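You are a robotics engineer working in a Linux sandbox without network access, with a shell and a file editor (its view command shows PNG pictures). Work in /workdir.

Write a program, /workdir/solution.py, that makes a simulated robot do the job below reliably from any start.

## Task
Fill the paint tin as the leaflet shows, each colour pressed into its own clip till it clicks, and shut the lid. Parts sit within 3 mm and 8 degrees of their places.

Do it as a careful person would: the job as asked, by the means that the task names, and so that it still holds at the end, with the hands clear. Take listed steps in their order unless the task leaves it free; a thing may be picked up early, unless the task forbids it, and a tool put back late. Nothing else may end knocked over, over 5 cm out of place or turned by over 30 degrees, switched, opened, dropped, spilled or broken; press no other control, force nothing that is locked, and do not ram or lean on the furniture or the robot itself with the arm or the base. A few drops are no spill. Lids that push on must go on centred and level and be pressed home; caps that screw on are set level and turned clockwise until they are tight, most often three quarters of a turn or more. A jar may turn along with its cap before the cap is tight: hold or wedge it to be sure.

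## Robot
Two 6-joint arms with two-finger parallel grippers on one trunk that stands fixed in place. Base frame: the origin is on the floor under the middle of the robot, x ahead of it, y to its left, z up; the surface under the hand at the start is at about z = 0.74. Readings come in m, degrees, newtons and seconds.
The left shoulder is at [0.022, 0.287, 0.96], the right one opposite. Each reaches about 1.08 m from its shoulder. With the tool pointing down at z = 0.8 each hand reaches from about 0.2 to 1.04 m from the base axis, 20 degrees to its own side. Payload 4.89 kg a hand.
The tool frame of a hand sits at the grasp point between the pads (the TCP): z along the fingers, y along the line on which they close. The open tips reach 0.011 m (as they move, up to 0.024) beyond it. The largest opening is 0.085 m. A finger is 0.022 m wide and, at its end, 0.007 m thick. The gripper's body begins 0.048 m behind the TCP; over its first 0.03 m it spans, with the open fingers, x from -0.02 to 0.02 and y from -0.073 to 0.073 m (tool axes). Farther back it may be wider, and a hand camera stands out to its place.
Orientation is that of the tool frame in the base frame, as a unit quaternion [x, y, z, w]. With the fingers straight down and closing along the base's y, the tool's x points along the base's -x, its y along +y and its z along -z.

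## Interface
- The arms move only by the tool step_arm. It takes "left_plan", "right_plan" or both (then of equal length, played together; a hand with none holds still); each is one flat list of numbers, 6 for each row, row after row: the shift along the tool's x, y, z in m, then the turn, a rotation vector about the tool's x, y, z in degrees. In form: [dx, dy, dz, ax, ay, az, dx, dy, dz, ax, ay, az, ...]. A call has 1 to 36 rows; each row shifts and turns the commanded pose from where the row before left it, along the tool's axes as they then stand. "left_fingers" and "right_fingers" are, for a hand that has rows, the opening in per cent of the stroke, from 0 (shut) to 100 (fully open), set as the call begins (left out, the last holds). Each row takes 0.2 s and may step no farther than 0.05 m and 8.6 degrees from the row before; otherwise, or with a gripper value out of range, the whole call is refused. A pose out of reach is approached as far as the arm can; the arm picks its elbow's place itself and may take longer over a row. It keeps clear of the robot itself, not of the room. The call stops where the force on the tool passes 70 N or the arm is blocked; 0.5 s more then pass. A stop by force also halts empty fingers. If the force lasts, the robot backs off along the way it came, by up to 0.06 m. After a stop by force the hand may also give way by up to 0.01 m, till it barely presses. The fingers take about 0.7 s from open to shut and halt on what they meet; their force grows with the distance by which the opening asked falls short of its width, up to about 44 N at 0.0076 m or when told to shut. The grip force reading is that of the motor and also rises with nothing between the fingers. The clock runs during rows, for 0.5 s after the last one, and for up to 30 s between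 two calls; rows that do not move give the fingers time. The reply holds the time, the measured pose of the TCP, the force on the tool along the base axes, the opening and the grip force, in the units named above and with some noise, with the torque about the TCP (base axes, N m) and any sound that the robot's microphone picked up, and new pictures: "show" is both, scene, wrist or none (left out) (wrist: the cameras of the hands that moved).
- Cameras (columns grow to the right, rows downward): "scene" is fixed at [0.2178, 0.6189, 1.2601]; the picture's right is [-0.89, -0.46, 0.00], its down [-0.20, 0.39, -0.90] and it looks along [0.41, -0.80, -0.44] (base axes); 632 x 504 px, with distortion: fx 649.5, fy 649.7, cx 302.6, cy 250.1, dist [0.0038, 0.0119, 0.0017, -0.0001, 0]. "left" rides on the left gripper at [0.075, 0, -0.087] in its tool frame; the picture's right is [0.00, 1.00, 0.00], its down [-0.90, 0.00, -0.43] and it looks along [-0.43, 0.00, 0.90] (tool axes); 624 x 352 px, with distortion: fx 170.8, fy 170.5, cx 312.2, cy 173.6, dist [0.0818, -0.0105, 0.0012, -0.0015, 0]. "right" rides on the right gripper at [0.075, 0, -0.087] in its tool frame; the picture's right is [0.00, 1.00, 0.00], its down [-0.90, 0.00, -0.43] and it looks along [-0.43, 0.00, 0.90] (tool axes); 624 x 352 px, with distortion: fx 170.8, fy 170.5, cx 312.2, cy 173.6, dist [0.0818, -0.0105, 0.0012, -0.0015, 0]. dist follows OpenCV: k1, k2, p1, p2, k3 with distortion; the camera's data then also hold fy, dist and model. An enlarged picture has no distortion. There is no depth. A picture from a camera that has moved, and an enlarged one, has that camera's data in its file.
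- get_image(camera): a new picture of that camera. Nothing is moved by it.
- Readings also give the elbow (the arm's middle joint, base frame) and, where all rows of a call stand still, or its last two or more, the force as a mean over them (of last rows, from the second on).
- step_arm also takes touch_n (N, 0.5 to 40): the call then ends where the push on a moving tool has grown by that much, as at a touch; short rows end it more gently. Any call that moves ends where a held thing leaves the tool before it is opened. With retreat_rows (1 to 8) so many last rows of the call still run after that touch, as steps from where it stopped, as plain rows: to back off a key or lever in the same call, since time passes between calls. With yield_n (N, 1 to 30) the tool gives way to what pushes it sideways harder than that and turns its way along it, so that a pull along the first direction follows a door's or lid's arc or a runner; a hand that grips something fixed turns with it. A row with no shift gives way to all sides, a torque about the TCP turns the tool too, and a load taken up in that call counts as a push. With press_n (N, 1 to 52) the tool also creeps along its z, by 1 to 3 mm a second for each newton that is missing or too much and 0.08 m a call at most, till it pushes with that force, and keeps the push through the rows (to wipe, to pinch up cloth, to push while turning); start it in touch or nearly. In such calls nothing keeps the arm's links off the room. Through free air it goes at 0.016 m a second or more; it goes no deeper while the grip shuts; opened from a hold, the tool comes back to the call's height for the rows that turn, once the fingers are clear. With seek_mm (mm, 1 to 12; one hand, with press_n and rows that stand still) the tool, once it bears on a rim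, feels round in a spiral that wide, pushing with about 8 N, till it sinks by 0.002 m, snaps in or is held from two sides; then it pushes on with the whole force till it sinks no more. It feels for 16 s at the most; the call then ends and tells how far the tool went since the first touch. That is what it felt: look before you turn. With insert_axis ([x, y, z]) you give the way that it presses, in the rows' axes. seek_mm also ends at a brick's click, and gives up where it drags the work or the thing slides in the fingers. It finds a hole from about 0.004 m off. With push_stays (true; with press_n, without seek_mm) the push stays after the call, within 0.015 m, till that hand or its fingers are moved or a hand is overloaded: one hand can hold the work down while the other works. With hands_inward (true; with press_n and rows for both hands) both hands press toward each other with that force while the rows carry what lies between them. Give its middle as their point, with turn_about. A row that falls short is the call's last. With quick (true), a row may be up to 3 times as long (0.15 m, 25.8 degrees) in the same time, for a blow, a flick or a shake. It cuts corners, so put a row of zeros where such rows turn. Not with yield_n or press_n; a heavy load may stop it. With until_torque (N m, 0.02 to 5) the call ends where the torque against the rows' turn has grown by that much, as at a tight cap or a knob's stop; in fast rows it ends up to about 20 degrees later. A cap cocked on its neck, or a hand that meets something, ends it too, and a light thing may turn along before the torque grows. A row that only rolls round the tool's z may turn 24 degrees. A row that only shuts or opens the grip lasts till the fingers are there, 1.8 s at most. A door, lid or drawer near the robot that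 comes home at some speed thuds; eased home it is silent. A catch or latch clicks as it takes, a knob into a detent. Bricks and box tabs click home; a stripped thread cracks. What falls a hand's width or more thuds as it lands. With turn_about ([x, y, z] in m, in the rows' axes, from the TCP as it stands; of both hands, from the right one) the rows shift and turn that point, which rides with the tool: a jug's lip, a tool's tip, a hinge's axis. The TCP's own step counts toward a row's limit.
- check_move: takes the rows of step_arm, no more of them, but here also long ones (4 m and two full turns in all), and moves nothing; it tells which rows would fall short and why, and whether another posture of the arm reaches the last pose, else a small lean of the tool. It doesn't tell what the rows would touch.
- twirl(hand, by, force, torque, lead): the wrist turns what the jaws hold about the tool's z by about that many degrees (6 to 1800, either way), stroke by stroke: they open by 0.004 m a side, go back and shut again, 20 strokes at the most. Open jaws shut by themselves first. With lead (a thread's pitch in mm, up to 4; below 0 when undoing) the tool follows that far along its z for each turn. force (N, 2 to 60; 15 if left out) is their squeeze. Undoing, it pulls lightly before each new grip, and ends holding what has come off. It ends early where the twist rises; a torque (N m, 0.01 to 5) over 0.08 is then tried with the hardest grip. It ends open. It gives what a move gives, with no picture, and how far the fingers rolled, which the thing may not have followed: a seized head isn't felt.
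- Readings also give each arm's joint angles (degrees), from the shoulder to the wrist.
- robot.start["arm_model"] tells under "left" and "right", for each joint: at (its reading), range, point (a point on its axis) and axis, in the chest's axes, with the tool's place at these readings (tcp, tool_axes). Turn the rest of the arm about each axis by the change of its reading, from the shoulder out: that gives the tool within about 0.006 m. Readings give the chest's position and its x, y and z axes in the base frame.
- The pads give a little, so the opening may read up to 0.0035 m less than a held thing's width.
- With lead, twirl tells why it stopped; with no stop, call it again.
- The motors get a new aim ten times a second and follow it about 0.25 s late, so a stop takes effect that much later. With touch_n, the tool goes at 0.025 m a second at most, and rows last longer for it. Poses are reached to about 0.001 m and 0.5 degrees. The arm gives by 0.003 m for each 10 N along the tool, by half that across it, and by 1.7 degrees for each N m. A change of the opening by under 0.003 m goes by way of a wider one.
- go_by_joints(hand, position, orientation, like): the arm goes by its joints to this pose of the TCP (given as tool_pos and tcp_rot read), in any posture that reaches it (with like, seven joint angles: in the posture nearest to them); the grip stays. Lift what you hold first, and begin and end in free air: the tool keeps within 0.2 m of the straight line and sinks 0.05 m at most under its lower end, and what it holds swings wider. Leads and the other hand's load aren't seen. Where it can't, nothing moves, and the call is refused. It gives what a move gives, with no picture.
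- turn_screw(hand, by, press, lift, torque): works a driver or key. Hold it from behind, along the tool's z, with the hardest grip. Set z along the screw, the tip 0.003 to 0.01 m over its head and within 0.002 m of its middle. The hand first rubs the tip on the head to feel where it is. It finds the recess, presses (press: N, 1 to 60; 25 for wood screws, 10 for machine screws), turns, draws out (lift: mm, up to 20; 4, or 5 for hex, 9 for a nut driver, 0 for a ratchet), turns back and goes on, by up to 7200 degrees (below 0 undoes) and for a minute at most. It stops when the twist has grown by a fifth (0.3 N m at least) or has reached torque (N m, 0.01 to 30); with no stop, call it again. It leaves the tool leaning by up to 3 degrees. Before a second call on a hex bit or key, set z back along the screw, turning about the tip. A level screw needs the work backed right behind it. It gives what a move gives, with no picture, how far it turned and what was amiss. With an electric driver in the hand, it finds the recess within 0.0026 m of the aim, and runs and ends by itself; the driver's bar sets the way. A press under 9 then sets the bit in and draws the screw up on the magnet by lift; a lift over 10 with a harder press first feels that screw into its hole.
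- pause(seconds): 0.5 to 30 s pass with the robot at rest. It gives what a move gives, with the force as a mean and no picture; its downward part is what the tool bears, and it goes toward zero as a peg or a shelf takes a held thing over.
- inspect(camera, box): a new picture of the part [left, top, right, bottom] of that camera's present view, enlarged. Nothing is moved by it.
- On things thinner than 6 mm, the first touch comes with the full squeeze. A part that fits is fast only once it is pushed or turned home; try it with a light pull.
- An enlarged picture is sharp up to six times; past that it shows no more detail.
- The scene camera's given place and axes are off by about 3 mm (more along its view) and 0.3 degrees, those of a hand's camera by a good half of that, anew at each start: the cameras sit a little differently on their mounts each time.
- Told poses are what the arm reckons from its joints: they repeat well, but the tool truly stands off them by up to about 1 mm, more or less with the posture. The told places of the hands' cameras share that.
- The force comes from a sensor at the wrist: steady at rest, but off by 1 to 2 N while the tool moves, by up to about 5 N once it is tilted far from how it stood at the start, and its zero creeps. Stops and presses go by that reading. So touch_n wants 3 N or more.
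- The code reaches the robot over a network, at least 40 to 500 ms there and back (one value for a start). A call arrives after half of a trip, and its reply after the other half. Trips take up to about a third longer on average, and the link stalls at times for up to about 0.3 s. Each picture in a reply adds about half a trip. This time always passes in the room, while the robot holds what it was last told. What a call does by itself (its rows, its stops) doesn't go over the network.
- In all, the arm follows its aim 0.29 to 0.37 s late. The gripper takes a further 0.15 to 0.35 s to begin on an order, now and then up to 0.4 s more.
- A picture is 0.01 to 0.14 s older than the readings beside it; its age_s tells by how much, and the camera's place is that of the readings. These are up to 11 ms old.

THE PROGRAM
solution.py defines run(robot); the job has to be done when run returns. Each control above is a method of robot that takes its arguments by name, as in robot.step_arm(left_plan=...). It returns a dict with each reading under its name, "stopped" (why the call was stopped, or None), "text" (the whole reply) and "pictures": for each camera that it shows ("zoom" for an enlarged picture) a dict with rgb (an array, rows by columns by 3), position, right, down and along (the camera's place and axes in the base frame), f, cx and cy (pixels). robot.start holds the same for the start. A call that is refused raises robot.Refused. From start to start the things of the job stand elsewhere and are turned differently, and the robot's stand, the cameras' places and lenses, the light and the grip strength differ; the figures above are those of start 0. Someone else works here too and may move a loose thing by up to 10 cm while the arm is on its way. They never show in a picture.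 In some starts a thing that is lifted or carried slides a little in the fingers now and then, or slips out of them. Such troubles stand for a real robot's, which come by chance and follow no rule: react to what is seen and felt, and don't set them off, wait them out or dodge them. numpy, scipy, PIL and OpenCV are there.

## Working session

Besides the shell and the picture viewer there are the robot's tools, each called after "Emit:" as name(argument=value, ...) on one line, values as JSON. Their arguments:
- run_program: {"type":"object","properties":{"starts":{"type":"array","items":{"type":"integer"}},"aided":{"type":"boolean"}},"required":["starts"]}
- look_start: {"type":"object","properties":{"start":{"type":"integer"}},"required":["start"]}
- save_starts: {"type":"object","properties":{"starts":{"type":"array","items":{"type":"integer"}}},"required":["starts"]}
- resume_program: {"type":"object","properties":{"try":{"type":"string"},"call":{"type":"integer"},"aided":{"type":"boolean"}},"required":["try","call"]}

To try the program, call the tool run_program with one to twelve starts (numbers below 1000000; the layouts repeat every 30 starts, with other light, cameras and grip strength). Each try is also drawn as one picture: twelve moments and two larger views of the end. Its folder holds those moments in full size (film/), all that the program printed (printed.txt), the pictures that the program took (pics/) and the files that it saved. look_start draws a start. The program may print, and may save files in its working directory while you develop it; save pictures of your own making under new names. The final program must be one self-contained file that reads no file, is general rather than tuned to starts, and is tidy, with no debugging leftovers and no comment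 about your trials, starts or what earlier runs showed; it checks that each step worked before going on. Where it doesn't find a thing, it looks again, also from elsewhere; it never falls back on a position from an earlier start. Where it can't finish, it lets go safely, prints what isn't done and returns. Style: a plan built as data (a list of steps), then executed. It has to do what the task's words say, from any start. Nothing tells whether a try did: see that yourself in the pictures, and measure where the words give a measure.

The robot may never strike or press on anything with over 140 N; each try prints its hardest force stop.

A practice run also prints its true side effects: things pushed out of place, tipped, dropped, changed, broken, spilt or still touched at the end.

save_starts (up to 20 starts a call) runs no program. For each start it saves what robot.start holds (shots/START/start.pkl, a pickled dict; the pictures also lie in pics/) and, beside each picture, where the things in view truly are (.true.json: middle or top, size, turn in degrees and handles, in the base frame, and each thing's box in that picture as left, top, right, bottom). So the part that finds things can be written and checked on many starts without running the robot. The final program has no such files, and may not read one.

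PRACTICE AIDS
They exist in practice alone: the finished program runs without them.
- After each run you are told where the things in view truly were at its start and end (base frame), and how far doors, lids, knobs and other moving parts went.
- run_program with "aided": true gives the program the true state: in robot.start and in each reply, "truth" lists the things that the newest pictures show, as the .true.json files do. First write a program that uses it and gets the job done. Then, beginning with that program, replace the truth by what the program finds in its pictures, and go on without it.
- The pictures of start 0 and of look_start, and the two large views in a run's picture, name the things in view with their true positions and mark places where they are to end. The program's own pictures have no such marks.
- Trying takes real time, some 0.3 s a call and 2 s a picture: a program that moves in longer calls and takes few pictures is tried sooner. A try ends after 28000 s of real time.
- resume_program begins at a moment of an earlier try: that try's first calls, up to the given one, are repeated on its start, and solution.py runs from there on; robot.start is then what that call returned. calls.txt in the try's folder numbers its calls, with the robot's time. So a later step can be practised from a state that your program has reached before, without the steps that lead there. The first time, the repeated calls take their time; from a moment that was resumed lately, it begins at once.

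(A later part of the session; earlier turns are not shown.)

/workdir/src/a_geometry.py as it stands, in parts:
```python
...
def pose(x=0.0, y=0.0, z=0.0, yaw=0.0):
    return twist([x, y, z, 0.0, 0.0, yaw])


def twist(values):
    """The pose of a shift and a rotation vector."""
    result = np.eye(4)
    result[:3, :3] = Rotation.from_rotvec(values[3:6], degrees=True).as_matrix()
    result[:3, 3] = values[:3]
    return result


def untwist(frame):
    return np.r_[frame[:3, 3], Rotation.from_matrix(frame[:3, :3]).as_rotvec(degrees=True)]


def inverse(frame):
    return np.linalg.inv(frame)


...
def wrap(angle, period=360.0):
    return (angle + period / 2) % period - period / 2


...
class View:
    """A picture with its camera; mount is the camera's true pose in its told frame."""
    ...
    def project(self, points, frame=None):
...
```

View /workdir/v/a.png

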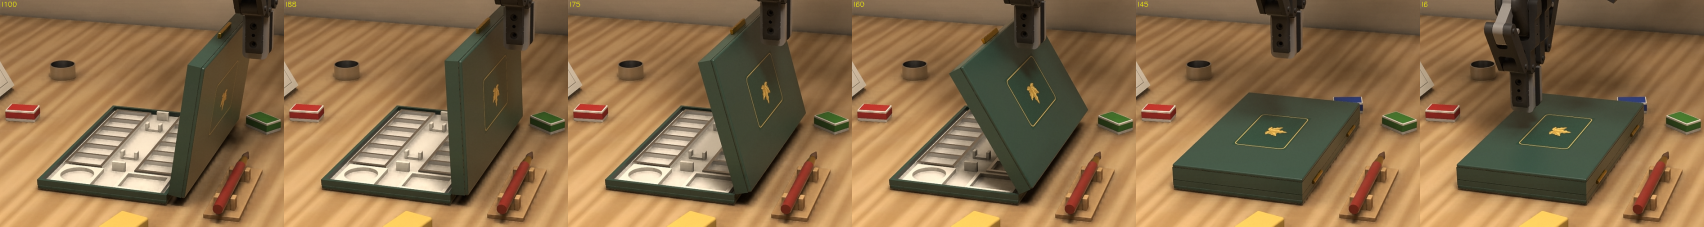

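```bash
cd /workdir; cat > src/c_hands.py <<'E'


# ---------------------------------------------------------------- hands

FLIP = twist([0, 0, 0, 0, 180, 0])  # fingers down, the camera looking toward +x
STROKE = 85.0
ROLL_LIMIT = 166.0
MAX_ROWS = 36


class Trouble(Exception):
    """Something did not go as planned."""


def tip_reach(opening):
    """How far the finger tips stand beyond the TCP; they swing on links."""
    return np.sqrt(57.15 ** 2 - (opening / 2 - 4.9) ** 2) - 32.8


def gripper_spheres(opening):
    """The gripper with its camera as rows of x, y, z and radius in the tool frame."""
    tip, pad = tip_reach(opening), opening / 2
    low, knuckle = np.array([pad + 27, tip - 49]), np.array([min(57.5 + 0.3 * pad, 63), -64 - 0.5 * pad])
    finger = [[x, pad + y, tip - z, 1] for x in (-10, -3.5, 3.5, 10) for y in (1, 6.5) for z in (1, 10)]
    finger += [[x, pad + 9, tip - z, 5] for x in (-4, 4) for z in (10, 20, 32)]
    finger += [[x, *(low + t * (knuckle - low)), 7] for x in (-10, 0, 10) for t in np.linspace(0, 1, 6)]
    finger += [[x, 13 + t * (pad - 5.5), -78 + t * (tip + 36), 7] for x in (-14, 14) for t in (0, 0.5, 1)]
    body = [[25 * np.cos(a), 25 * np.sin(a), -108, 14] for a in np.arange(10) * np.pi / 5]
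    body += [[0, 0, -135, 40], [0, 0, -175, 44], [0, 0, -242, 60], [82, 0, -98, 21], [55, 0, -113, 9]]
    body += [[-45, y, z, 14] for y in (-9, 9) for z in (-92, -110)]
    return np.vstack([finger, np.multiply(finger, [1, -1, 1, 1]), body])


def box_distances(boxes, centres):
    nearest = np.full(centres.shape[:-1], np.inf)
    for frame, half in boxes:
        beyond = abs((centres - frame[:3, 3]) @ frame[:3, :3]) - half
        distance = np.linalg.norm(np.maximum(beyond, 0), axis=-1) + np.minimum(beyond.max(-1), 0)
        nearest = np.minimum(nearest, distance)
    return nearest


class Link:
    """Calls the robot, and keeps its latest readings and what it heard."""

    def __init__(self, robot):
        self.robot = robot
        self.readings = dict(robot.start)
        self.sounds = []

    def call(self, control, **arguments):
        try:
            reply = getattr(self.robot, control)(**arguments)
        except self.robot.Refused as refusal:
            raise Trouble(f'{control} was refused: {refusal}') from refusal
        self.readings.update(reply)
        self.sounds += [line for line in reply['text'].splitlines() if line.startswith('heard')]
        return reply

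    def heard(self, *words):
        return any(word in sound for sound in self.sounds for word in words)


class Hand:
    """One arm with its gripper and camera."""

    def __init__(self, link, name):
        self.link, self.name = link, name
        start = link.robot.start
        self.aim = self.tool
        self.wide = View(start['pictures'][name])
        self.camera = inverse(self.tool) @ self.wide.told
        self.mount = None
        model = start['arm_model'][name]
        points, across = 1000 * np.array(model['point']), np.array(model['axis'][1])
        in_plane = points - np.outer(points @ across, across)
        along = np.array(model['tool_axes'][2])
        from_wrist = 1000 * np.array(model['tcp']) - points[5]
        self.shoulder = points[0] + 1000 * np.array(start['chest position'])
        self.side_offset = (points[5] - points[0]) @ across
        self.stretch = np.linalg.norm(np.diff(in_plane[[0, 3, 4]], axis=0), axis=1).sum()
        self.tool_length = from_wrist @ along
        self.wrist_link = np.linalg.norm(from_wrist - self.tool_length * along)

    @property
    def tool(self):
        frame = pose(*1000 * np.array(self.link.readings[self.name + '_tool_pos']))
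        frame[:3, :3] = Rotation.from_quat(self.link.readings[self.name + '_tcp_rot']).as_matrix()
        return frame

    @property
    def opening(self):
        return 1000 * self.link.readings[self.name + '_opening']

    def posture(self, tools):
        """For a stack of tool poses: spare reach, pan, wrist roll and the wrist's two joints."""
        wrist = tools[:, :3, 3] - self.tool_length * tools[:, :3, 2]
        x, y, _ = (wrist - self.shoulder).T
        radius = np.hypot(x, y)
        pan = np.arctan2(y, x) - np.arcsin(np.clip(self.side_offset / radius, -1, 1))
        across = np.c_[-np.sin(pan), np.cos(pan), np.zeros(len(pan))]
        ahead = np.cross(tools[:, :3, 2], across)
        ahead /= np.linalg.norm(ahead, axis=1)[:, None]
        second = wrist - self.wrist_link * ahead
        first = second - self.side_offset * across
        roll = np.arctan2(-(ahead * tools[:, :3, 1]).sum(1), -(ahead * tools[:, :3, 0]).sum(1))
        spare = np.minimum(self.stretch - np.linalg.norm(first - self.shoulder, axis=1), radius - 290)
        return spare, np.degrees(pan), np.degrees(roll), np.stack([first, second], 1)

    def spare_reach(self, tools):
        """The least reach left over at these poses; below zero where one can't be taken."""
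        spare, _, roll, _ = self.posture(np.array(tools))
        return spare.min() - 3 if abs(roll).max() < ROLL_LIMIT else -1.0

    def clearances(self, tools, spheres, boxes):
        tools = np.array(tools)
        centres = np.einsum('nij,kj->nki', tools[:, :3, :3], spheres[:, :3]) + tools[:, None, :3, 3]
        centres = np.concatenate([centres, self.posture(tools)[3]], axis=1)
        return (box_distances(boxes, centres) - np.r_[spheres[:, 3], 68, 68]).min(1)

    def coordinates(self, tool):
        """Position, yaw and leans of a pose, the yaw unwound as the wrist has to turn."""
        yaw, pitch, bank = Rotation.from_matrix((tool @ FLIP)[:3, :3]).as_euler('ZYX', degrees=True)
        _, pan, roll, _ = self.posture(tool[None])
        return np.r_[tool[:3, 3], pan + roll + wrap(yaw - pan - roll), pitch, bank]

    def between(self, first, second, step, turn, eased=False):
        """The poses on the straight way from one pose to another, without the first."""
        start = self.coordinates(first)
        change = self.coordinates(second) - start
        count = max(np.linalg.norm(change[:3]) / step, abs(change[3:]).sum() / turn)
        shares = np.linspace(0, 1, int(count * (np.pi / 2 if eased else 1)) + 2)[1:]
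        values = start + ((1 - np.cos(np.pi * shares)) / 2 if eased else shares)[:, None] * change
        tools = np.tile(np.eye(4), (len(values), 1, 1))
        tools[:, :3, :3] = Rotation.from_euler('ZYX', values[:, 3:], degrees=True).as_matrix()
        tools[:, :3, 3] = values[:, :3]
        return tools @ FLIP

    def move(self, *targets, step=45.0, opening=None, still=0, touch=None, bearing=False):
        """Go through the targets, and return why the arm stopped short, if it did."""
        path = [self.aim]
        for target in targets:
            path.extend(self.between(path[-1], target, step, 8.4, eased=touch is None))
        path.extend([path[-1]] * max(still, 0 if targets else 1))
        for begin in range(0, len(path) - 1, MAX_ROWS):
            piece = path[begin:begin + MAX_ROWS + 1]
            rows = np.array([untwist(inverse(a) @ b) for a, b in zip(piece, piece[1:])])
            rows[:, :3] /= 1000
            arguments = {self.name + '_plan': rows.round(7).ravel().tolist()}
            if opening is not None and begin == 0:
                arguments[self.name + '_fingers'] = float(np.clip(100 * opening / STROKE, 0, 100))
            if touch is not None:
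                arguments['touch_n'] = touch
            stopped = self.link.call('step_arm', **arguments)['stopped']
            self.track(piece, stopped, bearing)
            if stopped:
                return stopped
        return None

    def track(self, piece, stopped, bearing):
        """Rows build on the commanded pose, which no reading tells; keep an estimate of it."""
        self.aim = piece[-1]
        error = untwist(inverse(self.aim) @ self.tool)
        if stopped or not bearing:
            far_off = stopped or abs(error).max() > 2.5
            self.aim = self.aim @ twist(error * (1.0 if far_off else 0.4))

    def look(self, points):
        """An enlarged picture that holds these points of the room."""
        pixels = self.wide.project(np.asarray(points), self.tool @ self.camera)
        size = self.wide.size
        span = np.clip(pixels.max(0) - pixels.min(0), size / 6, size)
        corner = np.clip((pixels.max(0) + pixels.min(0) - span) / 2, 0, size - span)
        return self.enlarge([*corner, *(corner + span)])

    def overview(self):
        """An enlarged picture of all that lies before the finger tips."""
        (x, y), f = self.wide.middle, self.wide.focal[0]
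        return self.enlarge([x - f, max(y - f, 0), x + f, y + 0.12 * f])

    def enlarge(self, box):
        reply = self.link.call('inspect', camera=self.name, box=[int(value) for value in box])
        return View(reply['pictures']['zoom'], self.mount)

    def tool_in(self, view):
        return view.told @ inverse(self.camera)
E
cat > dev/e4.py <<'E'
import pickle
def run(robot):
    link=Link(robot); L,R=Hand(link,'left'),Hand(link,'right')
    L.move(pose(430,480,1060)@FLIP)
    views=[]
    for x,y in [(455,-400),(455,40),(625,40),(790,0),(790,-380),(625,-400)]:
        R.move(pose(x,y,1000)@FLIP,still=1); R.overview(); views.append(link.readings['pictures']['zoom'])
    pickle.dump(views,open('views.pkl','wb'))
E
cat src/a_geometry.py src/c_hands.py dev/e4.py > solution.py
python3 - <<'E'
import pickle,numpy as np
for s in range(30):
    p=pickle.load(open(f'/workdir/shots/{s}/start.pkl','rb'))['pictures']
    print(s,[(np.median(p[c]['rgb'][20:150,250:380].reshape(-1,3),0).astype(int).tolist(),int(p[c]['f']),p[c]['rgb'].shape[:2]) if c=='right' else np.median(p[c]['rgb'][20:150,250:380].reshape(-1,3),0).astype(int).tolist() for c in('right','left')],p['right']['dist'][:2])
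E
```

```text
0 [([190, 157, 115], 170, (352, 624)), [179, 142, 104]] [ 0.0818 -0.0105]
1 [([189, 153, 110], 170, (352, 624)), [156, 124, 91]] [ 0.0818 -0.0105]
2 [([184, 147, 102], 170, (352, 624)), [160, 131, 95]] [ 0.0818 -0.0105]
3 [([156, 118, 79], 170, (352, 624)), [140, 110, 77]] [ 0.0818 -0.0105]
4 [([142, 121, 89], 170, (352, 624)), [139, 115, 87]] [ 0.0818 -0.0105]
5 [([170, 136, 92], 170, (352, 624)), [157, 132, 95]] [ 0.0818 -0.0105]
6 [([164, 137, 102], 170, (352, 624)), [142, 119, 92]] [ 0.0818 -0.0105]
7 [([201, 161, 112], 170, (352, 624)), [175, 141, 99]] [ 0.0818 -0.0105]
8 [([186, 146, 97], 170, (352, 624)), [156, 119, 79]] [ 0.0818 -0.0105]
9 [([161, 126, 87], 170, (352, 624)), [143, 120, 88]] [ 0.0818 -0.0105]
10 [([157, 124, 82], 170, (352, 624)), [139, 110, 76]] [ 0.0818 -0.0105]
11 [([170, 138, 96], 170, (352, 624)), [142, 108, 73]] [ 0.0818 -0.0105]
12 [([166, 136, 99], 170, (352, 624)), [140, 118, 85]] [ 0.0818 -0.0105]
13 [([211, 170, 118], 170, (352, 624)), [133, 107, 76]] [ 0.0818 -0.0105]
14 [([157, 120, 82], 170, (352, 624)), [107, 84, 60]] [ 0.0818 -0.0105]
15 [([159, 128, 89], 170, (352, 624)), [160, 126, 87]] [ 0.0818 -0.0105]
16 [([161, 136, 100], 170, (352, 624)), [164, 140, 106]] [ 0.0818 -0.0105]
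17 [([159, 127, 90], 170, (352, 624)), [132, 107, 75]] [ 0.0818 -0.0105]
18 [([186, 151, 109], 170, (352, 624)), [139, 114, 84]] [ 0.0818 -0.0105]
19 [([182, 150, 108], 170, (352, 624)), [139, 113, 82]] [ 0.0818 -0.0105]
20 [([179, 154, 107], 170, (352, 624)), [150, 120, 81]] [ 0.0818 -0.0105]
21 [([177, 152, 115], 170, (352, 624)), [139, 110, 82]] [ 0.0818 -0.0105]
22 [([154, 132, 92], 170, (352, 624)), [131, 101, 66]] [ 0.0818 -0.0105]
23 [([176, 143, 105], 170, (352, 624)), [140, 118, 88]] [ 0.0818 -0.0105]
24 [([158, 124, 84], 170, (352, 624)), [117, 92, 64]] [ 0.0818 -0.0105]
25 [([210, 165, 113], 170, (352, 624)), [175, 138, 97]] [ 0.0818 -0.0105]
26 [([181, 144, 101], 170, (352, 624)), [162, 128, 92]] [ 0.0818 -0.0105]
27 [([170, 142, 100], 170, (352, 624)), [145, 120, 88]] [ 0.0818 -0.0105]
28 [([183, 149, 108], 170, (352, 624)), [144, 114, 80]] [ 0.0818 -0.0105]
29 [([171, 137, 92], 170, (352, 624)), [143, 112, 77]] [ 0.0818 -0.0105]
```

```bash
cd /workdir && ls . src dev runs && cat src/a_geometry.py
```

```text
.:
dev
mont.py
pics
runs
shots
show.py
solution.py
src
start0
v

dev:
V.pkl
base.py
common.py
e1.py
e2.py
e3.py
e4.py
geo.py
lay.py
lid.py
m.py

runs:
003_start0
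004_start0
005_start0
006_start0
007_start0
008_start3
009_start3

src:
a_geometry.py
c_hands.py
"""Fill the travel paint tin as its leaflet shows and shut the lid.

Lengths are in mm and angles in degrees, except in what goes to or comes from the robot.
Poses are 4x4 matrices. The tin's frame lies on the table under the middle of its tray,
with x toward the pockets of pad and dipper, and y toward the hinge.
"""
from dataclasses import dataclass

import cv2
import numpy as np
from scipy import ndimage
from scipy.optimize import least_squares, linear_sum_assignment
from scipy.spatial.transform import Rotation

# ---------------------------------------------------------------- poses


def pose(x=0.0, y=0.0, z=0.0, yaw=0.0):
    return twist([x, y, z, 0.0, 0.0, yaw])


def twist(values):
    """The pose of a shift and a rotation vector."""
    result = np.eye(4)
    result[:3, :3] = Rotation.from_rotvec(values[3:6], degrees=True).as_matrix()
    result[:3, 3] = values[:3]
    return result


def untwist(frame):
    return np.r_[frame[:3, 3], Rotation.from_matrix(frame[:3, :3]).as_rotvec(degrees=True)]


def inverse(frame):
    return np.linalg.inv(frame)


def apply(frame, points):
    return np.asarray(points, float) @ frame[:3, :3].T + frame[:3, 3]


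def yaw_of(frame):
    return np.degrees(np.arctan2(-frame[0, 1], frame[1, 1]))


def lean_of(frame):
    return np.degrees(np.arccos(np.clip(abs(frame[2, 2]), 0, 1)))


def raised(frame, height):
    return pose(z=height) @ frame


def apart(first, second):
    return np.linalg.norm(first[:2, 3] - second[:2, 3])


def wrap(angle, period=360.0):
    return (angle + period / 2) % period - period / 2


# ---------------------------------------------------------------- pictures


class View:
    """A picture with its camera; mount is the camera's true pose in its told frame."""

    def __init__(self, picture, mount=None):
        self.rgb = picture['rgb'].astype(np.float32)
        self.focal = np.array([picture['f'], picture.get('fy', picture['f'])])
        self.middle = np.array([picture['cx'], picture['cy']])
        self.dist = picture.get('dist')
        self.size = np.array(self.rgb.shape[1::-1])
        axes = np.column_stack([picture['right'], picture['down'], picture['along']])
        self.told = np.eye(4)
        self.told[:3, :3] = Rotation.from_matrix(axes).as_matrix()
        self.told[:3, 3] = 1000 * np.asarray(picture['position'])
        self.frame = self.told if mount is None else self.told @ mount

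    def project(self, points, frame=None):
        local = apply(inverse(self.frame if frame is None else frame), points)
        depth = np.maximum(local[..., 2], 1e-3)
        x, y = np.clip(local[..., 0] / depth, -2.2, 2.2), np.clip(local[..., 1] / depth, -1.5, 1.5)
        if self.dist is not None:
            k1, k2, p1, p2, k3 = self.dist
            r = x * x + y * y
            gain = 1 + r * (k1 + r * (k2 + r * k3))
            x, y = (x * gain + 2 * p1 * x * y + p2 * (r + 2 * x * x),
                    y * gain + p1 * (r + 2 * y * y) + 2 * p2 * x * y)
        return np.stack([x, y], -1) * self.focal + self.middle

    def contains(self, points):
        pixels = self.project(points)
        return ((pixels > 1) & (pixels < self.size - 2)).all(-1)

    def sample(self, points):
        """Colours at a grid of points in the room."""
        pixels = self.project(points).astype(np.float32).reshape(len(points), -1, 2)
        colours = cv2.remap(self.rgb, pixels[..., 0], pixels[..., 1], cv2.INTER_CUBIC,
                            borderMode=cv2.BORDER_REPLICATE)
        return colours.reshape(points.shape)

    def pixel_size(self, point):
        return apply(inverse(self.frame), point)[2] / self.focal[0]

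    def hides(self, boxes, points):
        """Which points lie behind one of the boxes, each a (middle pose, half sizes)."""
        hidden = np.zeros(points.shape[:-1], bool)
        for frame, half in boxes:
            eye = apply(inverse(frame), self.frame[:3, 3])
            ray = apply(inverse(frame), points) - eye + 1e-9
            first, second = (-np.asarray(half) - eye) / ray, (np.asarray(half) - eye) / ray
            enter, leave = np.minimum(first, second).max(-1), np.maximum(first, second).min(-1)
            hidden |= (enter < leave) & (enter < 1) & (leave > 0)
        return hidden


# ---------------------------------------------------------------- fitting outlines
# An outline has one row for each point on an edge: x, y, z, the level normal's x and y,
# and whether a wall drops from the edge on the normal's side.


def rectangle(x, y, z, half_x, half_y, side=1, wall=True, spacing=5.0, margin=2.5):
    rows = []
    for sign in (-1, 1):
        for t in np.linspace(-1, 1, int(2 * half_y / spacing) + 1) * (half_y - margin):
            rows.append([x + sign * half_x, y + t, z, side * sign, 0, wall])
        for t in np.linspace(-1, 1, int(2 * half_x / spacing) + 1) * (half_x - margin):
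            rows.append([x + t, y + sign * half_y, z, 0, side * sign, wall])
    return np.array(rows, float)


def circle(x, y, z, radius, side=1, wall=True, count=32):
    angles = np.linspace(0, 2 * np.pi, count, endpoint=False)
    return np.array([[x + radius * c, y + radius * s, z, side * c, side * s, wall]
                     for c, s in zip(np.cos(angles), np.sin(angles))], float)


def edge_profiles(view, frame, outline, reach):
    """Offsets along the normals, and the colours' step there for each point of an outline."""
    points, normals = apply(frame, outline[:, :3]), outline[:, 3:5] @ frame[:3, :2].T
    step = view.pixel_size(points.mean(0)) / 3
    count = int(reach / step) + 4
    offsets = np.arange(-count, count + 1) * step
    sideways = np.cross(frame[:3, 2], normals)[:, None, None] * np.linspace(-1.2, 1.2, 7)[:, None]
    grid = points[:, None, None] + normals[:, None, None] * offsets[:, None, None] + sideways
    slopes = ndimage.gaussian_filter1d(view.sample(grid).mean(2), 2.0, axis=1, order=1, mode='nearest')
    return offsets, 3 * np.linalg.norm(slopes, axis=2)


def in_sight(view, frame, outline, boxes):
    points = apply(frame, outline[:, :3])
    return outline[view.contains(points) & ~view.hides(boxes, points)]


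def search_outline(view, frame, outline, reach, turn, boxes=()):
    """The shift and turn in the outline's plane that lay it best on the picture's edges."""
    outline = in_sight(view, frame, outline, boxes)
    if len(outline) < 8:
        return frame
    radius = np.linalg.norm(outline[:, :2], axis=1).max()
    step = max(view.pixel_size(frame[:3, 3]), 0.25)
    offsets, strength = edge_profiles(view, frame, outline, 1.5 * reach + radius * np.radians(turn))
    strength = np.sqrt(ndimage.gaussian_filter1d(strength, 0.5 * step / (offsets[1] - offsets[0]), axis=1))
    line = np.arange(-int(reach / step), int(reach / step) + 1) * step
    shifts = np.stack(np.meshgrid(line, line), -1).reshape(-1, 2)
    lever = outline[:, 0] * outline[:, 4] - outline[:, 1] * outline[:, 3]
    along, rows, found = shifts @ outline[:, 3:5].T, np.arange(len(outline)), []
    for yaw in np.linspace(-turn, turn, 2 * int(radius * np.radians(turn) / step / 1.5) + 1):
        index = np.rint((along + lever * np.radians(yaw) - offsets[0]) / (offsets[1] - offsets[0]))
        score = strength[rows, np.clip(index.astype(int), 0, len(offsets) - 1)].sum(1)
        found.append((score.max(), *shifts[score.argmax()], yaw))
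    _, x, y, yaw = max(found)
    return frame @ pose(x, y, 0, yaw)


@dataclass
class Match:
    """Points of an outline, paired with the edges found for them in a view."""
    view: View
    frame: np.ndarray
    points: np.ndarray
    pixels: np.ndarray
    normals: np.ndarray
    sought: int

    def errors(self, frame, camera=None):
        return ((self.view.project(apply(frame, self.points), camera) - self.pixels) * self.normals).sum(1)

    def share(self, within=0.3):
        """The part of the outline in sight that has an edge within so many mm."""
        limit = max(0.7, within / self.view.pixel_size(self.frame[:3, 3]))
        return np.sum(abs(self.errors(self.frame)) < limit) / max(self.sought, 12)


def match_outline(view, frame, outline, reach, boxes):
    outline = in_sight(view, frame, outline, boxes)
    to_eye = apply(inverse(frame), view.frame[:3, 3]) - outline[:, :3]
    wall_shows = (to_eye[:, :2] * outline[:, 3:5]).sum(1) > -0.01 * to_eye[:, 2]
    outline = outline[~(wall_shows & (outline[:, 5] > 0))]
    if not len(outline):
        return Match(view, frame, np.zeros((0, 3)), np.zeros((0, 2)), np.zeros((0, 2)), 0)
    offsets, strength = edge_profiles(view, frame, outline, reach)
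    peak = strength[:, 2:-2].argmax(1) + 2
    before, top, after = (strength[np.arange(len(peak)), peak + k] for k in (-1, 0, 1))
    good = (top > 4) & (top >= before) & (top >= after)
    fraction = 0.5 * (after - before) / np.maximum(2 * top - before - after, 1e-6)
    offset = offsets[peak] + np.clip(fraction, -1, 1) * (offsets[1] - offsets[0])
    normals = np.c_[outline[:, 3:5], np.zeros(len(outline))]
    edge = outline[:, :3] + normals * offset[:, None]
    pixels = view.project(apply(frame, edge))
    run = view.project(apply(frame, edge + np.cross([0, 0, 1], normals))) - pixels
    across = np.c_[run[:, 1], -run[:, 0]] / np.maximum(np.linalg.norm(run, axis=1), 1e-9)[:, None]
    return Match(view, frame, outline[good, :3], pixels[good], across[good], len(outline))


FLAT, LEVEL, FREE = (0, 1, 5), (0, 1, 2, 5), (0, 1, 2, 3, 4, 5)


def fit_outline(view, frame, outline, free, boxes=(), reaches=(0.9, 0.5, 0.35)):
    """Refine those of a pose's six freedoms that are named in free."""
    def moved(values):
        change = np.zeros(6)
        change[list(free)] = values
        return frame @ twist(change)

    for reach in reaches:
        match = match_outline(view, frame, outline, reach, boxes)
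        if len(match.points) < 8:
            break
        solved = least_squares(lambda v: np.r_[match.errors(moved(v)), 0.1 * v], np.zeros(len(free)),
                               loss='soft_l1', f_scale=0.25, max_nfev=20)
        frame = match.frame = moved(solved.x)
    return match
```

```bash
cd /workdir && cat src/c_hands.py && cat dev/e4.py && cat dev/common.py dev/m.py dev/lay.py show.py mont.py
```

```text
# ---------------------------------------------------------------- hands

FLIP = twist([0, 0, 0, 0, 180, 0])  # fingers down, the camera looking toward +x
STROKE = 85.0
ROLL_LIMIT = 166.0
MAX_ROWS = 36


class Trouble(Exception):
    """Something did not go as planned."""


def tip_reach(opening):
    """How far the finger tips stand beyond the TCP; they swing on links."""
    return np.sqrt(57.15 ** 2 - (opening / 2 - 4.9) ** 2) - 32.8


def gripper_spheres(opening):
    """The gripper with its camera as rows of x, y, z and radius in the tool frame."""
    tip, pad = tip_reach(opening), opening / 2
    low, knuckle = np.array([pad + 27, tip - 49]), np.array([min(57.5 + 0.3 * pad, 63), -64 - 0.5 * pad])
    finger = [[x, pad + y, tip - z, 1] for x in (-10, -3.5, 3.5, 10) for y in (1, 6.5) for z in (1, 10)]
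    finger += [[x, pad + 9, tip - z, 5] for x in (-4, 4) for z in (10, 20, 32)]
    finger += [[x, *(low + t * (knuckle - low)), 7] for x in (-10, 0, 10) for t in np.linspace(0, 1, 6)]
    finger += [[x, 13 + t * (pad - 5.5), -78 + t * (tip + 36), 7] for x in (-14, 14) for t in (0, 0.5, 1)]
    body = [[25 * np.cos(a), 25 * np.sin(a), -108, 14] for a in np.arange(10) * np.pi / 5]
    body += [[0, 0, -135, 40], [0, 0, -175, 44], [0, 0, -242, 60], [82, 0, -98, 21], [55, 0, -113, 9]]
    body += [[-45, y, z, 14] for y in (-9, 9) for z in (-92, -110)]
    return np.vstack([finger, np.multiply(finger, [1, -1, 1, 1]), body])


def box_distances(boxes, centres):
    nearest = np.full(centres.shape[:-1], np.inf)
    for frame, half in boxes:
        beyond = abs((centres - frame[:3, 3]) @ frame[:3, :3]) - half
        distance = np.linalg.norm(np.maximum(beyond, 0), axis=-1) + np.minimum(beyond.max(-1), 0)
        nearest = np.minimum(nearest, distance)
    return nearest


class Link:
    """Calls the robot, and keeps its latest readings and what it heard."""

    def __init__(self, robot):
        self.robot = robot
        self.readings = dict(robot.start)
        self.sounds = []

    def call(self, control, **arguments):
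        try:
            reply = getattr(self.robot, control)(**arguments)
        except self.robot.Refused as refusal:
            raise Trouble(f'{control} was refused: {refusal}') from refusal
        self.readings.update(reply)
        self.sounds += [line for line in reply['text'].splitlines() if line.startswith('heard')]
        return reply

    def heard(self, *words):
        return any(word in sound for sound in self.sounds for word in words)


class Hand:
    """One arm with its gripper and camera."""

    def __init__(self, link, name):
        self.link, self.name = link, name
        start = link.robot.start
        self.aim = self.tool
        self.wide = View(start['pictures'][name])
        self.camera = inverse(self.tool) @ self.wide.told
        self.mount = None
        model = start['arm_model'][name]
        points, across = 1000 * np.array(model['point']), np.array(model['axis'][1])
        in_plane = points - np.outer(points @ across, across)
        along = np.array(model['tool_axes'][2])
        from_wrist = 1000 * np.array(model['tcp']) - points[5]
        self.shoulder = points[0] + 1000 * np.array(start['chest position'])
        self.side_offset = (points[5] - points[0]) @ across
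        self.stretch = np.linalg.norm(np.diff(in_plane[[0, 3, 4]], axis=0), axis=1).sum()
        self.tool_length = from_wrist @ along
        self.wrist_link = np.linalg.norm(from_wrist - self.tool_length * along)

    @property
    def tool(self):
        frame = pose(*1000 * np.array(self.link.readings[self.name + '_tool_pos']))
        frame[:3, :3] = Rotation.from_quat(self.link.readings[self.name + '_tcp_rot']).as_matrix()
        return frame

    @property
    def opening(self):
        return 1000 * self.link.readings[self.name + '_opening']

    def posture(self, tools):
        """For a stack of tool poses: spare reach, pan, wrist roll and the wrist's two joints."""
        wrist = tools[:, :3, 3] - self.tool_length * tools[:, :3, 2]
        x, y, _ = (wrist - self.shoulder).T
        radius = np.hypot(x, y)
        pan = np.arctan2(y, x) - np.arcsin(np.clip(self.side_offset / radius, -1, 1))
        across = np.c_[-np.sin(pan), np.cos(pan), np.zeros(len(pan))]
        ahead = np.cross(tools[:, :3, 2], across)
        ahead /= np.linalg.norm(ahead, axis=1)[:, None]
        second = wrist - self.wrist_link * ahead
        first = second - self.side_offset * across
        roll = np.arctan2(-(ahead * tools[:, :3, 1]).sum(1), -(ahead * tools[:, :3, 0]).sum(1))
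        spare = np.minimum(self.stretch - np.linalg.norm(first - self.shoulder, axis=1), radius - 290)
        return spare, np.degrees(pan), np.degrees(roll), np.stack([first, second], 1)

    def spare_reach(self, tools):
        """The least reach left over at these poses; below zero where one can't be taken."""
        spare, _, roll, _ = self.posture(np.array(tools))
        return spare.min() - 3 if abs(roll).max() < ROLL_LIMIT else -1.0

    def clearances(self, tools, spheres, boxes):
        tools = np.array(tools)
        centres = np.einsum('nij,kj->nki', tools[:, :3, :3], spheres[:, :3]) + tools[:, None, :3, 3]
        centres = np.concatenate([centres, self.posture(tools)[3]], axis=1)
        return (box_distances(boxes, centres) - np.r_[spheres[:, 3], 68, 68]).min(1)

    def coordinates(self, tool):
        """Position, yaw and leans of a pose, the yaw unwound as the wrist has to turn."""
        yaw, pitch, bank = Rotation.from_matrix((tool @ FLIP)[:3, :3]).as_euler('ZYX', degrees=True)
        _, pan, roll, _ = self.posture(tool[None])
        return np.r_[tool[:3, 3], pan + roll + wrap(yaw - pan - roll), pitch, bank]

    def between(self, first, second, step, turn, eased=False):
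        """The poses on the straight way from one pose to another, without the first."""
        start = self.coordinates(first)
        change = self.coordinates(second) - start
        count = max(np.linalg.norm(change[:3]) / step, abs(change[3:]).sum() / turn)
        shares = np.linspace(0, 1, int(count * (np.pi / 2 if eased else 1)) + 2)[1:]
        values = start + ((1 - np.cos(np.pi * shares)) / 2 if eased else shares)[:, None] * change
        tools = np.tile(np.eye(4), (len(values), 1, 1))
        tools[:, :3, :3] = Rotation.from_euler('ZYX', values[:, 3:], degrees=True).as_matrix()
        tools[:, :3, 3] = values[:, :3]
        return tools @ FLIP

    def move(self, *targets, step=45.0, opening=None, still=0, touch=None, bearing=False):
        """Go through the targets, and return why the arm stopped short, if it did."""
        path = [self.aim]
        for target in targets:
            path.extend(self.between(path[-1], target, step, 8.4, eased=touch is None))
        path.extend([path[-1]] * max(still, 0 if targets else 1))
        for begin in range(0, len(path) - 1, MAX_ROWS):
            piece = path[begin:begin + MAX_ROWS + 1]
            rows = np.array([untwist(inverse(a) @ b) for a, b in zip(piece, piece[1:])])
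            rows[:, :3] /= 1000
            arguments = {self.name + '_plan': rows.round(7).ravel().tolist()}
            if opening is not None and begin == 0:
                arguments[self.name + '_fingers'] = float(np.clip(100 * opening / STROKE, 0, 100))
            if touch is not None:
                arguments['touch_n'] = touch
            stopped = self.link.call('step_arm', **arguments)['stopped']
            self.track(piece, stopped, bearing)
            if stopped:
                return stopped
        return None

    def track(self, piece, stopped, bearing):
        """Rows build on the commanded pose, which no reading tells; keep an estimate of it."""
        self.aim = piece[-1]
        error = untwist(inverse(self.aim) @ self.tool)
        if stopped or not bearing:
            far_off = stopped or abs(error).max() > 2.5
            self.aim = self.aim @ twist(error * (1.0 if far_off else 0.4))

    def look(self, points):
        """An enlarged picture that holds these points of the room."""
        pixels = self.wide.project(np.asarray(points), self.tool @ self.camera)
        size = self.wide.size
        span = np.clip(pixels.max(0) - pixels.min(0), size / 6, size)
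        corner = np.clip((pixels.max(0) + pixels.min(0) - span) / 2, 0, size - span)
        return self.enlarge([*corner, *(corner + span)])

    def overview(self):
        """An enlarged picture of all that lies before the finger tips."""
        (x, y), f = self.wide.middle, self.wide.focal[0]
        return self.enlarge([x - f, max(y - f, 0), x + f, y + 0.12 * f])

    def enlarge(self, box):
        reply = self.link.call('inspect', camera=self.name, box=[int(value) for value in box])
        return View(reply['pictures']['zoom'], self.mount)

    def tool_in(self, view):
        return view.told @ inverse(self.camera)
import pickle
def run(robot):
    link=Link(robot); L,R=Hand(link,'left'),Hand(link,'right')
    L.move(pose(430,480,1060)@FLIP)
    views=[]
    for x,y in [(455,-400),(455,40),(625,40),(790,0),(790,-380),(625,-400)]:
        R.move(pose(x,y,1000)@FLIP,still=1); R.overview(); views.append(link.readings['pictures']['zoom'])
    pickle.dump(views,open('views.pkl','wb'))
TABLE=740.
RIM=10.
SLOTS=[(-74+22.4*i,y) for y in (33,-33) for i in range(6)]
TRAY=np.vstack([rectangle(0,0,RIM,94,58),rectangle(0,0,RIM,91,55,-1),
  *[rectangle(x,y,RIM-1,9.8,15.3,-1,spacing=7) for x,y in SLOTS],*[rectangle(-18,y,RIM-1,69,18.1,spacing=7) for y in (33,-33)],
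  rectangle(72,30,RIM-1,14,18,-1),rectangle(72,30,RIM-1,17,21),rectangle(72,-30,RIM-1,18,18),circle(72,-30,RIM-1,14.6,-1)])
FACE=rectangle(0,0,0,8.4,13.9,wall=False,spacing=1.5,margin=2.2)
FLIP=twist([0,0,0,0,180,0])
np.set_printoptions(precision=2,suppress=True,linewidth=200)
def T(b,h):
    p,R=b.pose(h); t=np.eye(4); t[:3,:3]=R.as_matrix(); t[:3,3]=p*1000; return t
def C(b,h):
    p,R=b.cmd[h]; t=np.eye(4); t[:3,:3]=R.as_matrix(); t[:3,3]=p*1000; return t
def go(b,t,**kw): return b.move('right',t[:3,3]/1000,Rot.from_matrix(t[:3,:3]),**kw)
import sys; sys.path.insert(0,'/workdir'); sys.path.insert(0,'/workdir/dev')
from base import *
from mont import mont
import glob
def L(run,n): return pickle.load(open(sorted(glob.glob('/workdir/runs/%s*'%run))[-1]+'/'+n+'.pkl','rb'))
def rect(pic,O,ex,ey,xr,yr,s,grid=10):
    xs=np.arange(xr[0],xr[1],1/s); ys=np.arange(yr[1],yr[0],-1/s)
    X,Y=np.meshgrid(xs,ys)
    P=np.array(O)+(X.reshape(-1,1)*np.array(ex)+Y.reshape(-1,1)*np.array(ey))/1000
    uv=proj(pic,P).reshape(*X.shape,2).astype(np.float32)
    im=cv2.remap(np.ascontiguousarray(pic['rgb'][:,:,::-1]),uv[...,0],uv[...,1],cv2.INTER_CUBIC)
    if grid:
        o=im.copy()
        for x in range(int(np.ceil(xr[0]/grid))*grid,xr[1],grid):
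            u=int(round((x-xr[0])*s)); cv2.line(o,(u,0),(u,9999),(255,0,0),1); cv2.putText(im,str(x),(u,12),0,0.4,(0,255,255),1);cv2.putText(o,str(x),(u,12),0,0.4,(0,255,255),1)
        for y in range(int(np.ceil(yr[0]/grid))*grid,yr[1],grid):
            v=int(round((yr[1]-y)*s)); cv2.line(o,(0,v),(9999,v),(255,0,0),1); cv2.putText(im,str(y),(0,v),0,0.4,(0,255,255),1); cv2.putText(o,str(y),(0,v),0,0.4,(0,255,255),1)
        im=cv2.addWeighted(im,.7,o,.3,0)
    return im
import json,pickle,sys
sys.path.insert(0,'/workdir')
from src.a_geometry import *
def truth(s):
    th={}
    for c in ['scene','left','right']:
        for t in json.load(open(f'/workdir/shots/{s%30}/pics/000_{c}.true.json'))['things']:
            th[(t['name'],tuple(t['centre']))]=t
    return [(t['name'],pose(t['centre'][0]*1000,t['centre'][1]*1000,740,t['yaw'])) for t in th.values()]
if __name__=='__main__':
  for s in range(30):
    th=truth(s); tin=[p for n,p in th if n=='paint tin'][0]
    P=[(n,p) for n,p in th if n in('watercolour block','dabbing pad','water dipper','travel brush')]
    sl=apply(tin,[[x,y,0] for x in(-74,72) for y in(-33,33)])[:,:2]
    dR=lambda q:np.linalg.norm(q-[60,-420],axis=-1); dL=lambda q:np.linalg.norm(q-[60,420],axis=-1)
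    xy=np.array([p[:2,3] for n,p in P]); D=np.linalg.norm(xy[:,None]-xy,axis=2)+np.eye(len(xy))*999
    near=[]
    for n,p in P:
        r=inverse(tin)@p; x,y=r[:2,3]
        if np.hypot(max(abs(x)-94,0),max(abs(y-100)-15,0))<72: near.append((n.split()[1][:3],int(x),int(y),int(wrap(yaw_of(r),180))))
    print(s,'tinR %d L %d'%(dR(sl).max(),dL(sl).max()),'far',[(int(dR(q)),int(dL(q))) for q in xy if dR(q)>900],'min',int(dR(xy).min()),'gap',int(D.min()),near)
import sys,pickle,cv2,numpy as np
from mont import mont
d=sys.argv[1]
import glob
d=sorted(glob.glob('runs/%s*'%d))[-1]
ims=[]
for n in sys.argv[5:]:
    p=pickle.load(open(f'{d}/{n}.pkl','rb')); i=p['rgb'][:,:,::-1]
    if i.shape[0]<400: i=i[::-1,::-1]
    i=np.ascontiguousarray(i); cv2.putText(i,n,(3,14),0,0.5,(0,255,255),1); ims.append(i)
mont(ims,int(sys.argv[3]),'v/'+sys.argv[2]+'.png',float(sys.argv[4]))
import sys, cv2, numpy as np
def mont(files, cols, out, scale=1.0):
    ims=[cv2.imread(f) if isinstance(f,str) else f for f in files]
    ims=[cv2.resize(i,None,fx=scale,fy=scale,interpolation=cv2.INTER_AREA if scale<1 else cv2.INTER_CUBIC) for i in ims]
    h=max(i.shape[0] for i in ims); w=max(i.shape[1] for i in ims)
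    rows=(len(ims)+cols-1)//cols
    o=np.zeros((rows*h,cols*w,3),np.uint8)
    for k,i in enumerate(ims):
        o[k//cols*h:k//cols*h+i.shape[0],k%cols*w:k%cols*w+i.shape[1]]=i
    cv2.imwrite(out,o)
if __name__=='__main__':
    mont(sys.argv[4:],int(sys.argv[2]),sys.argv[1],float(sys.argv[3]))
```

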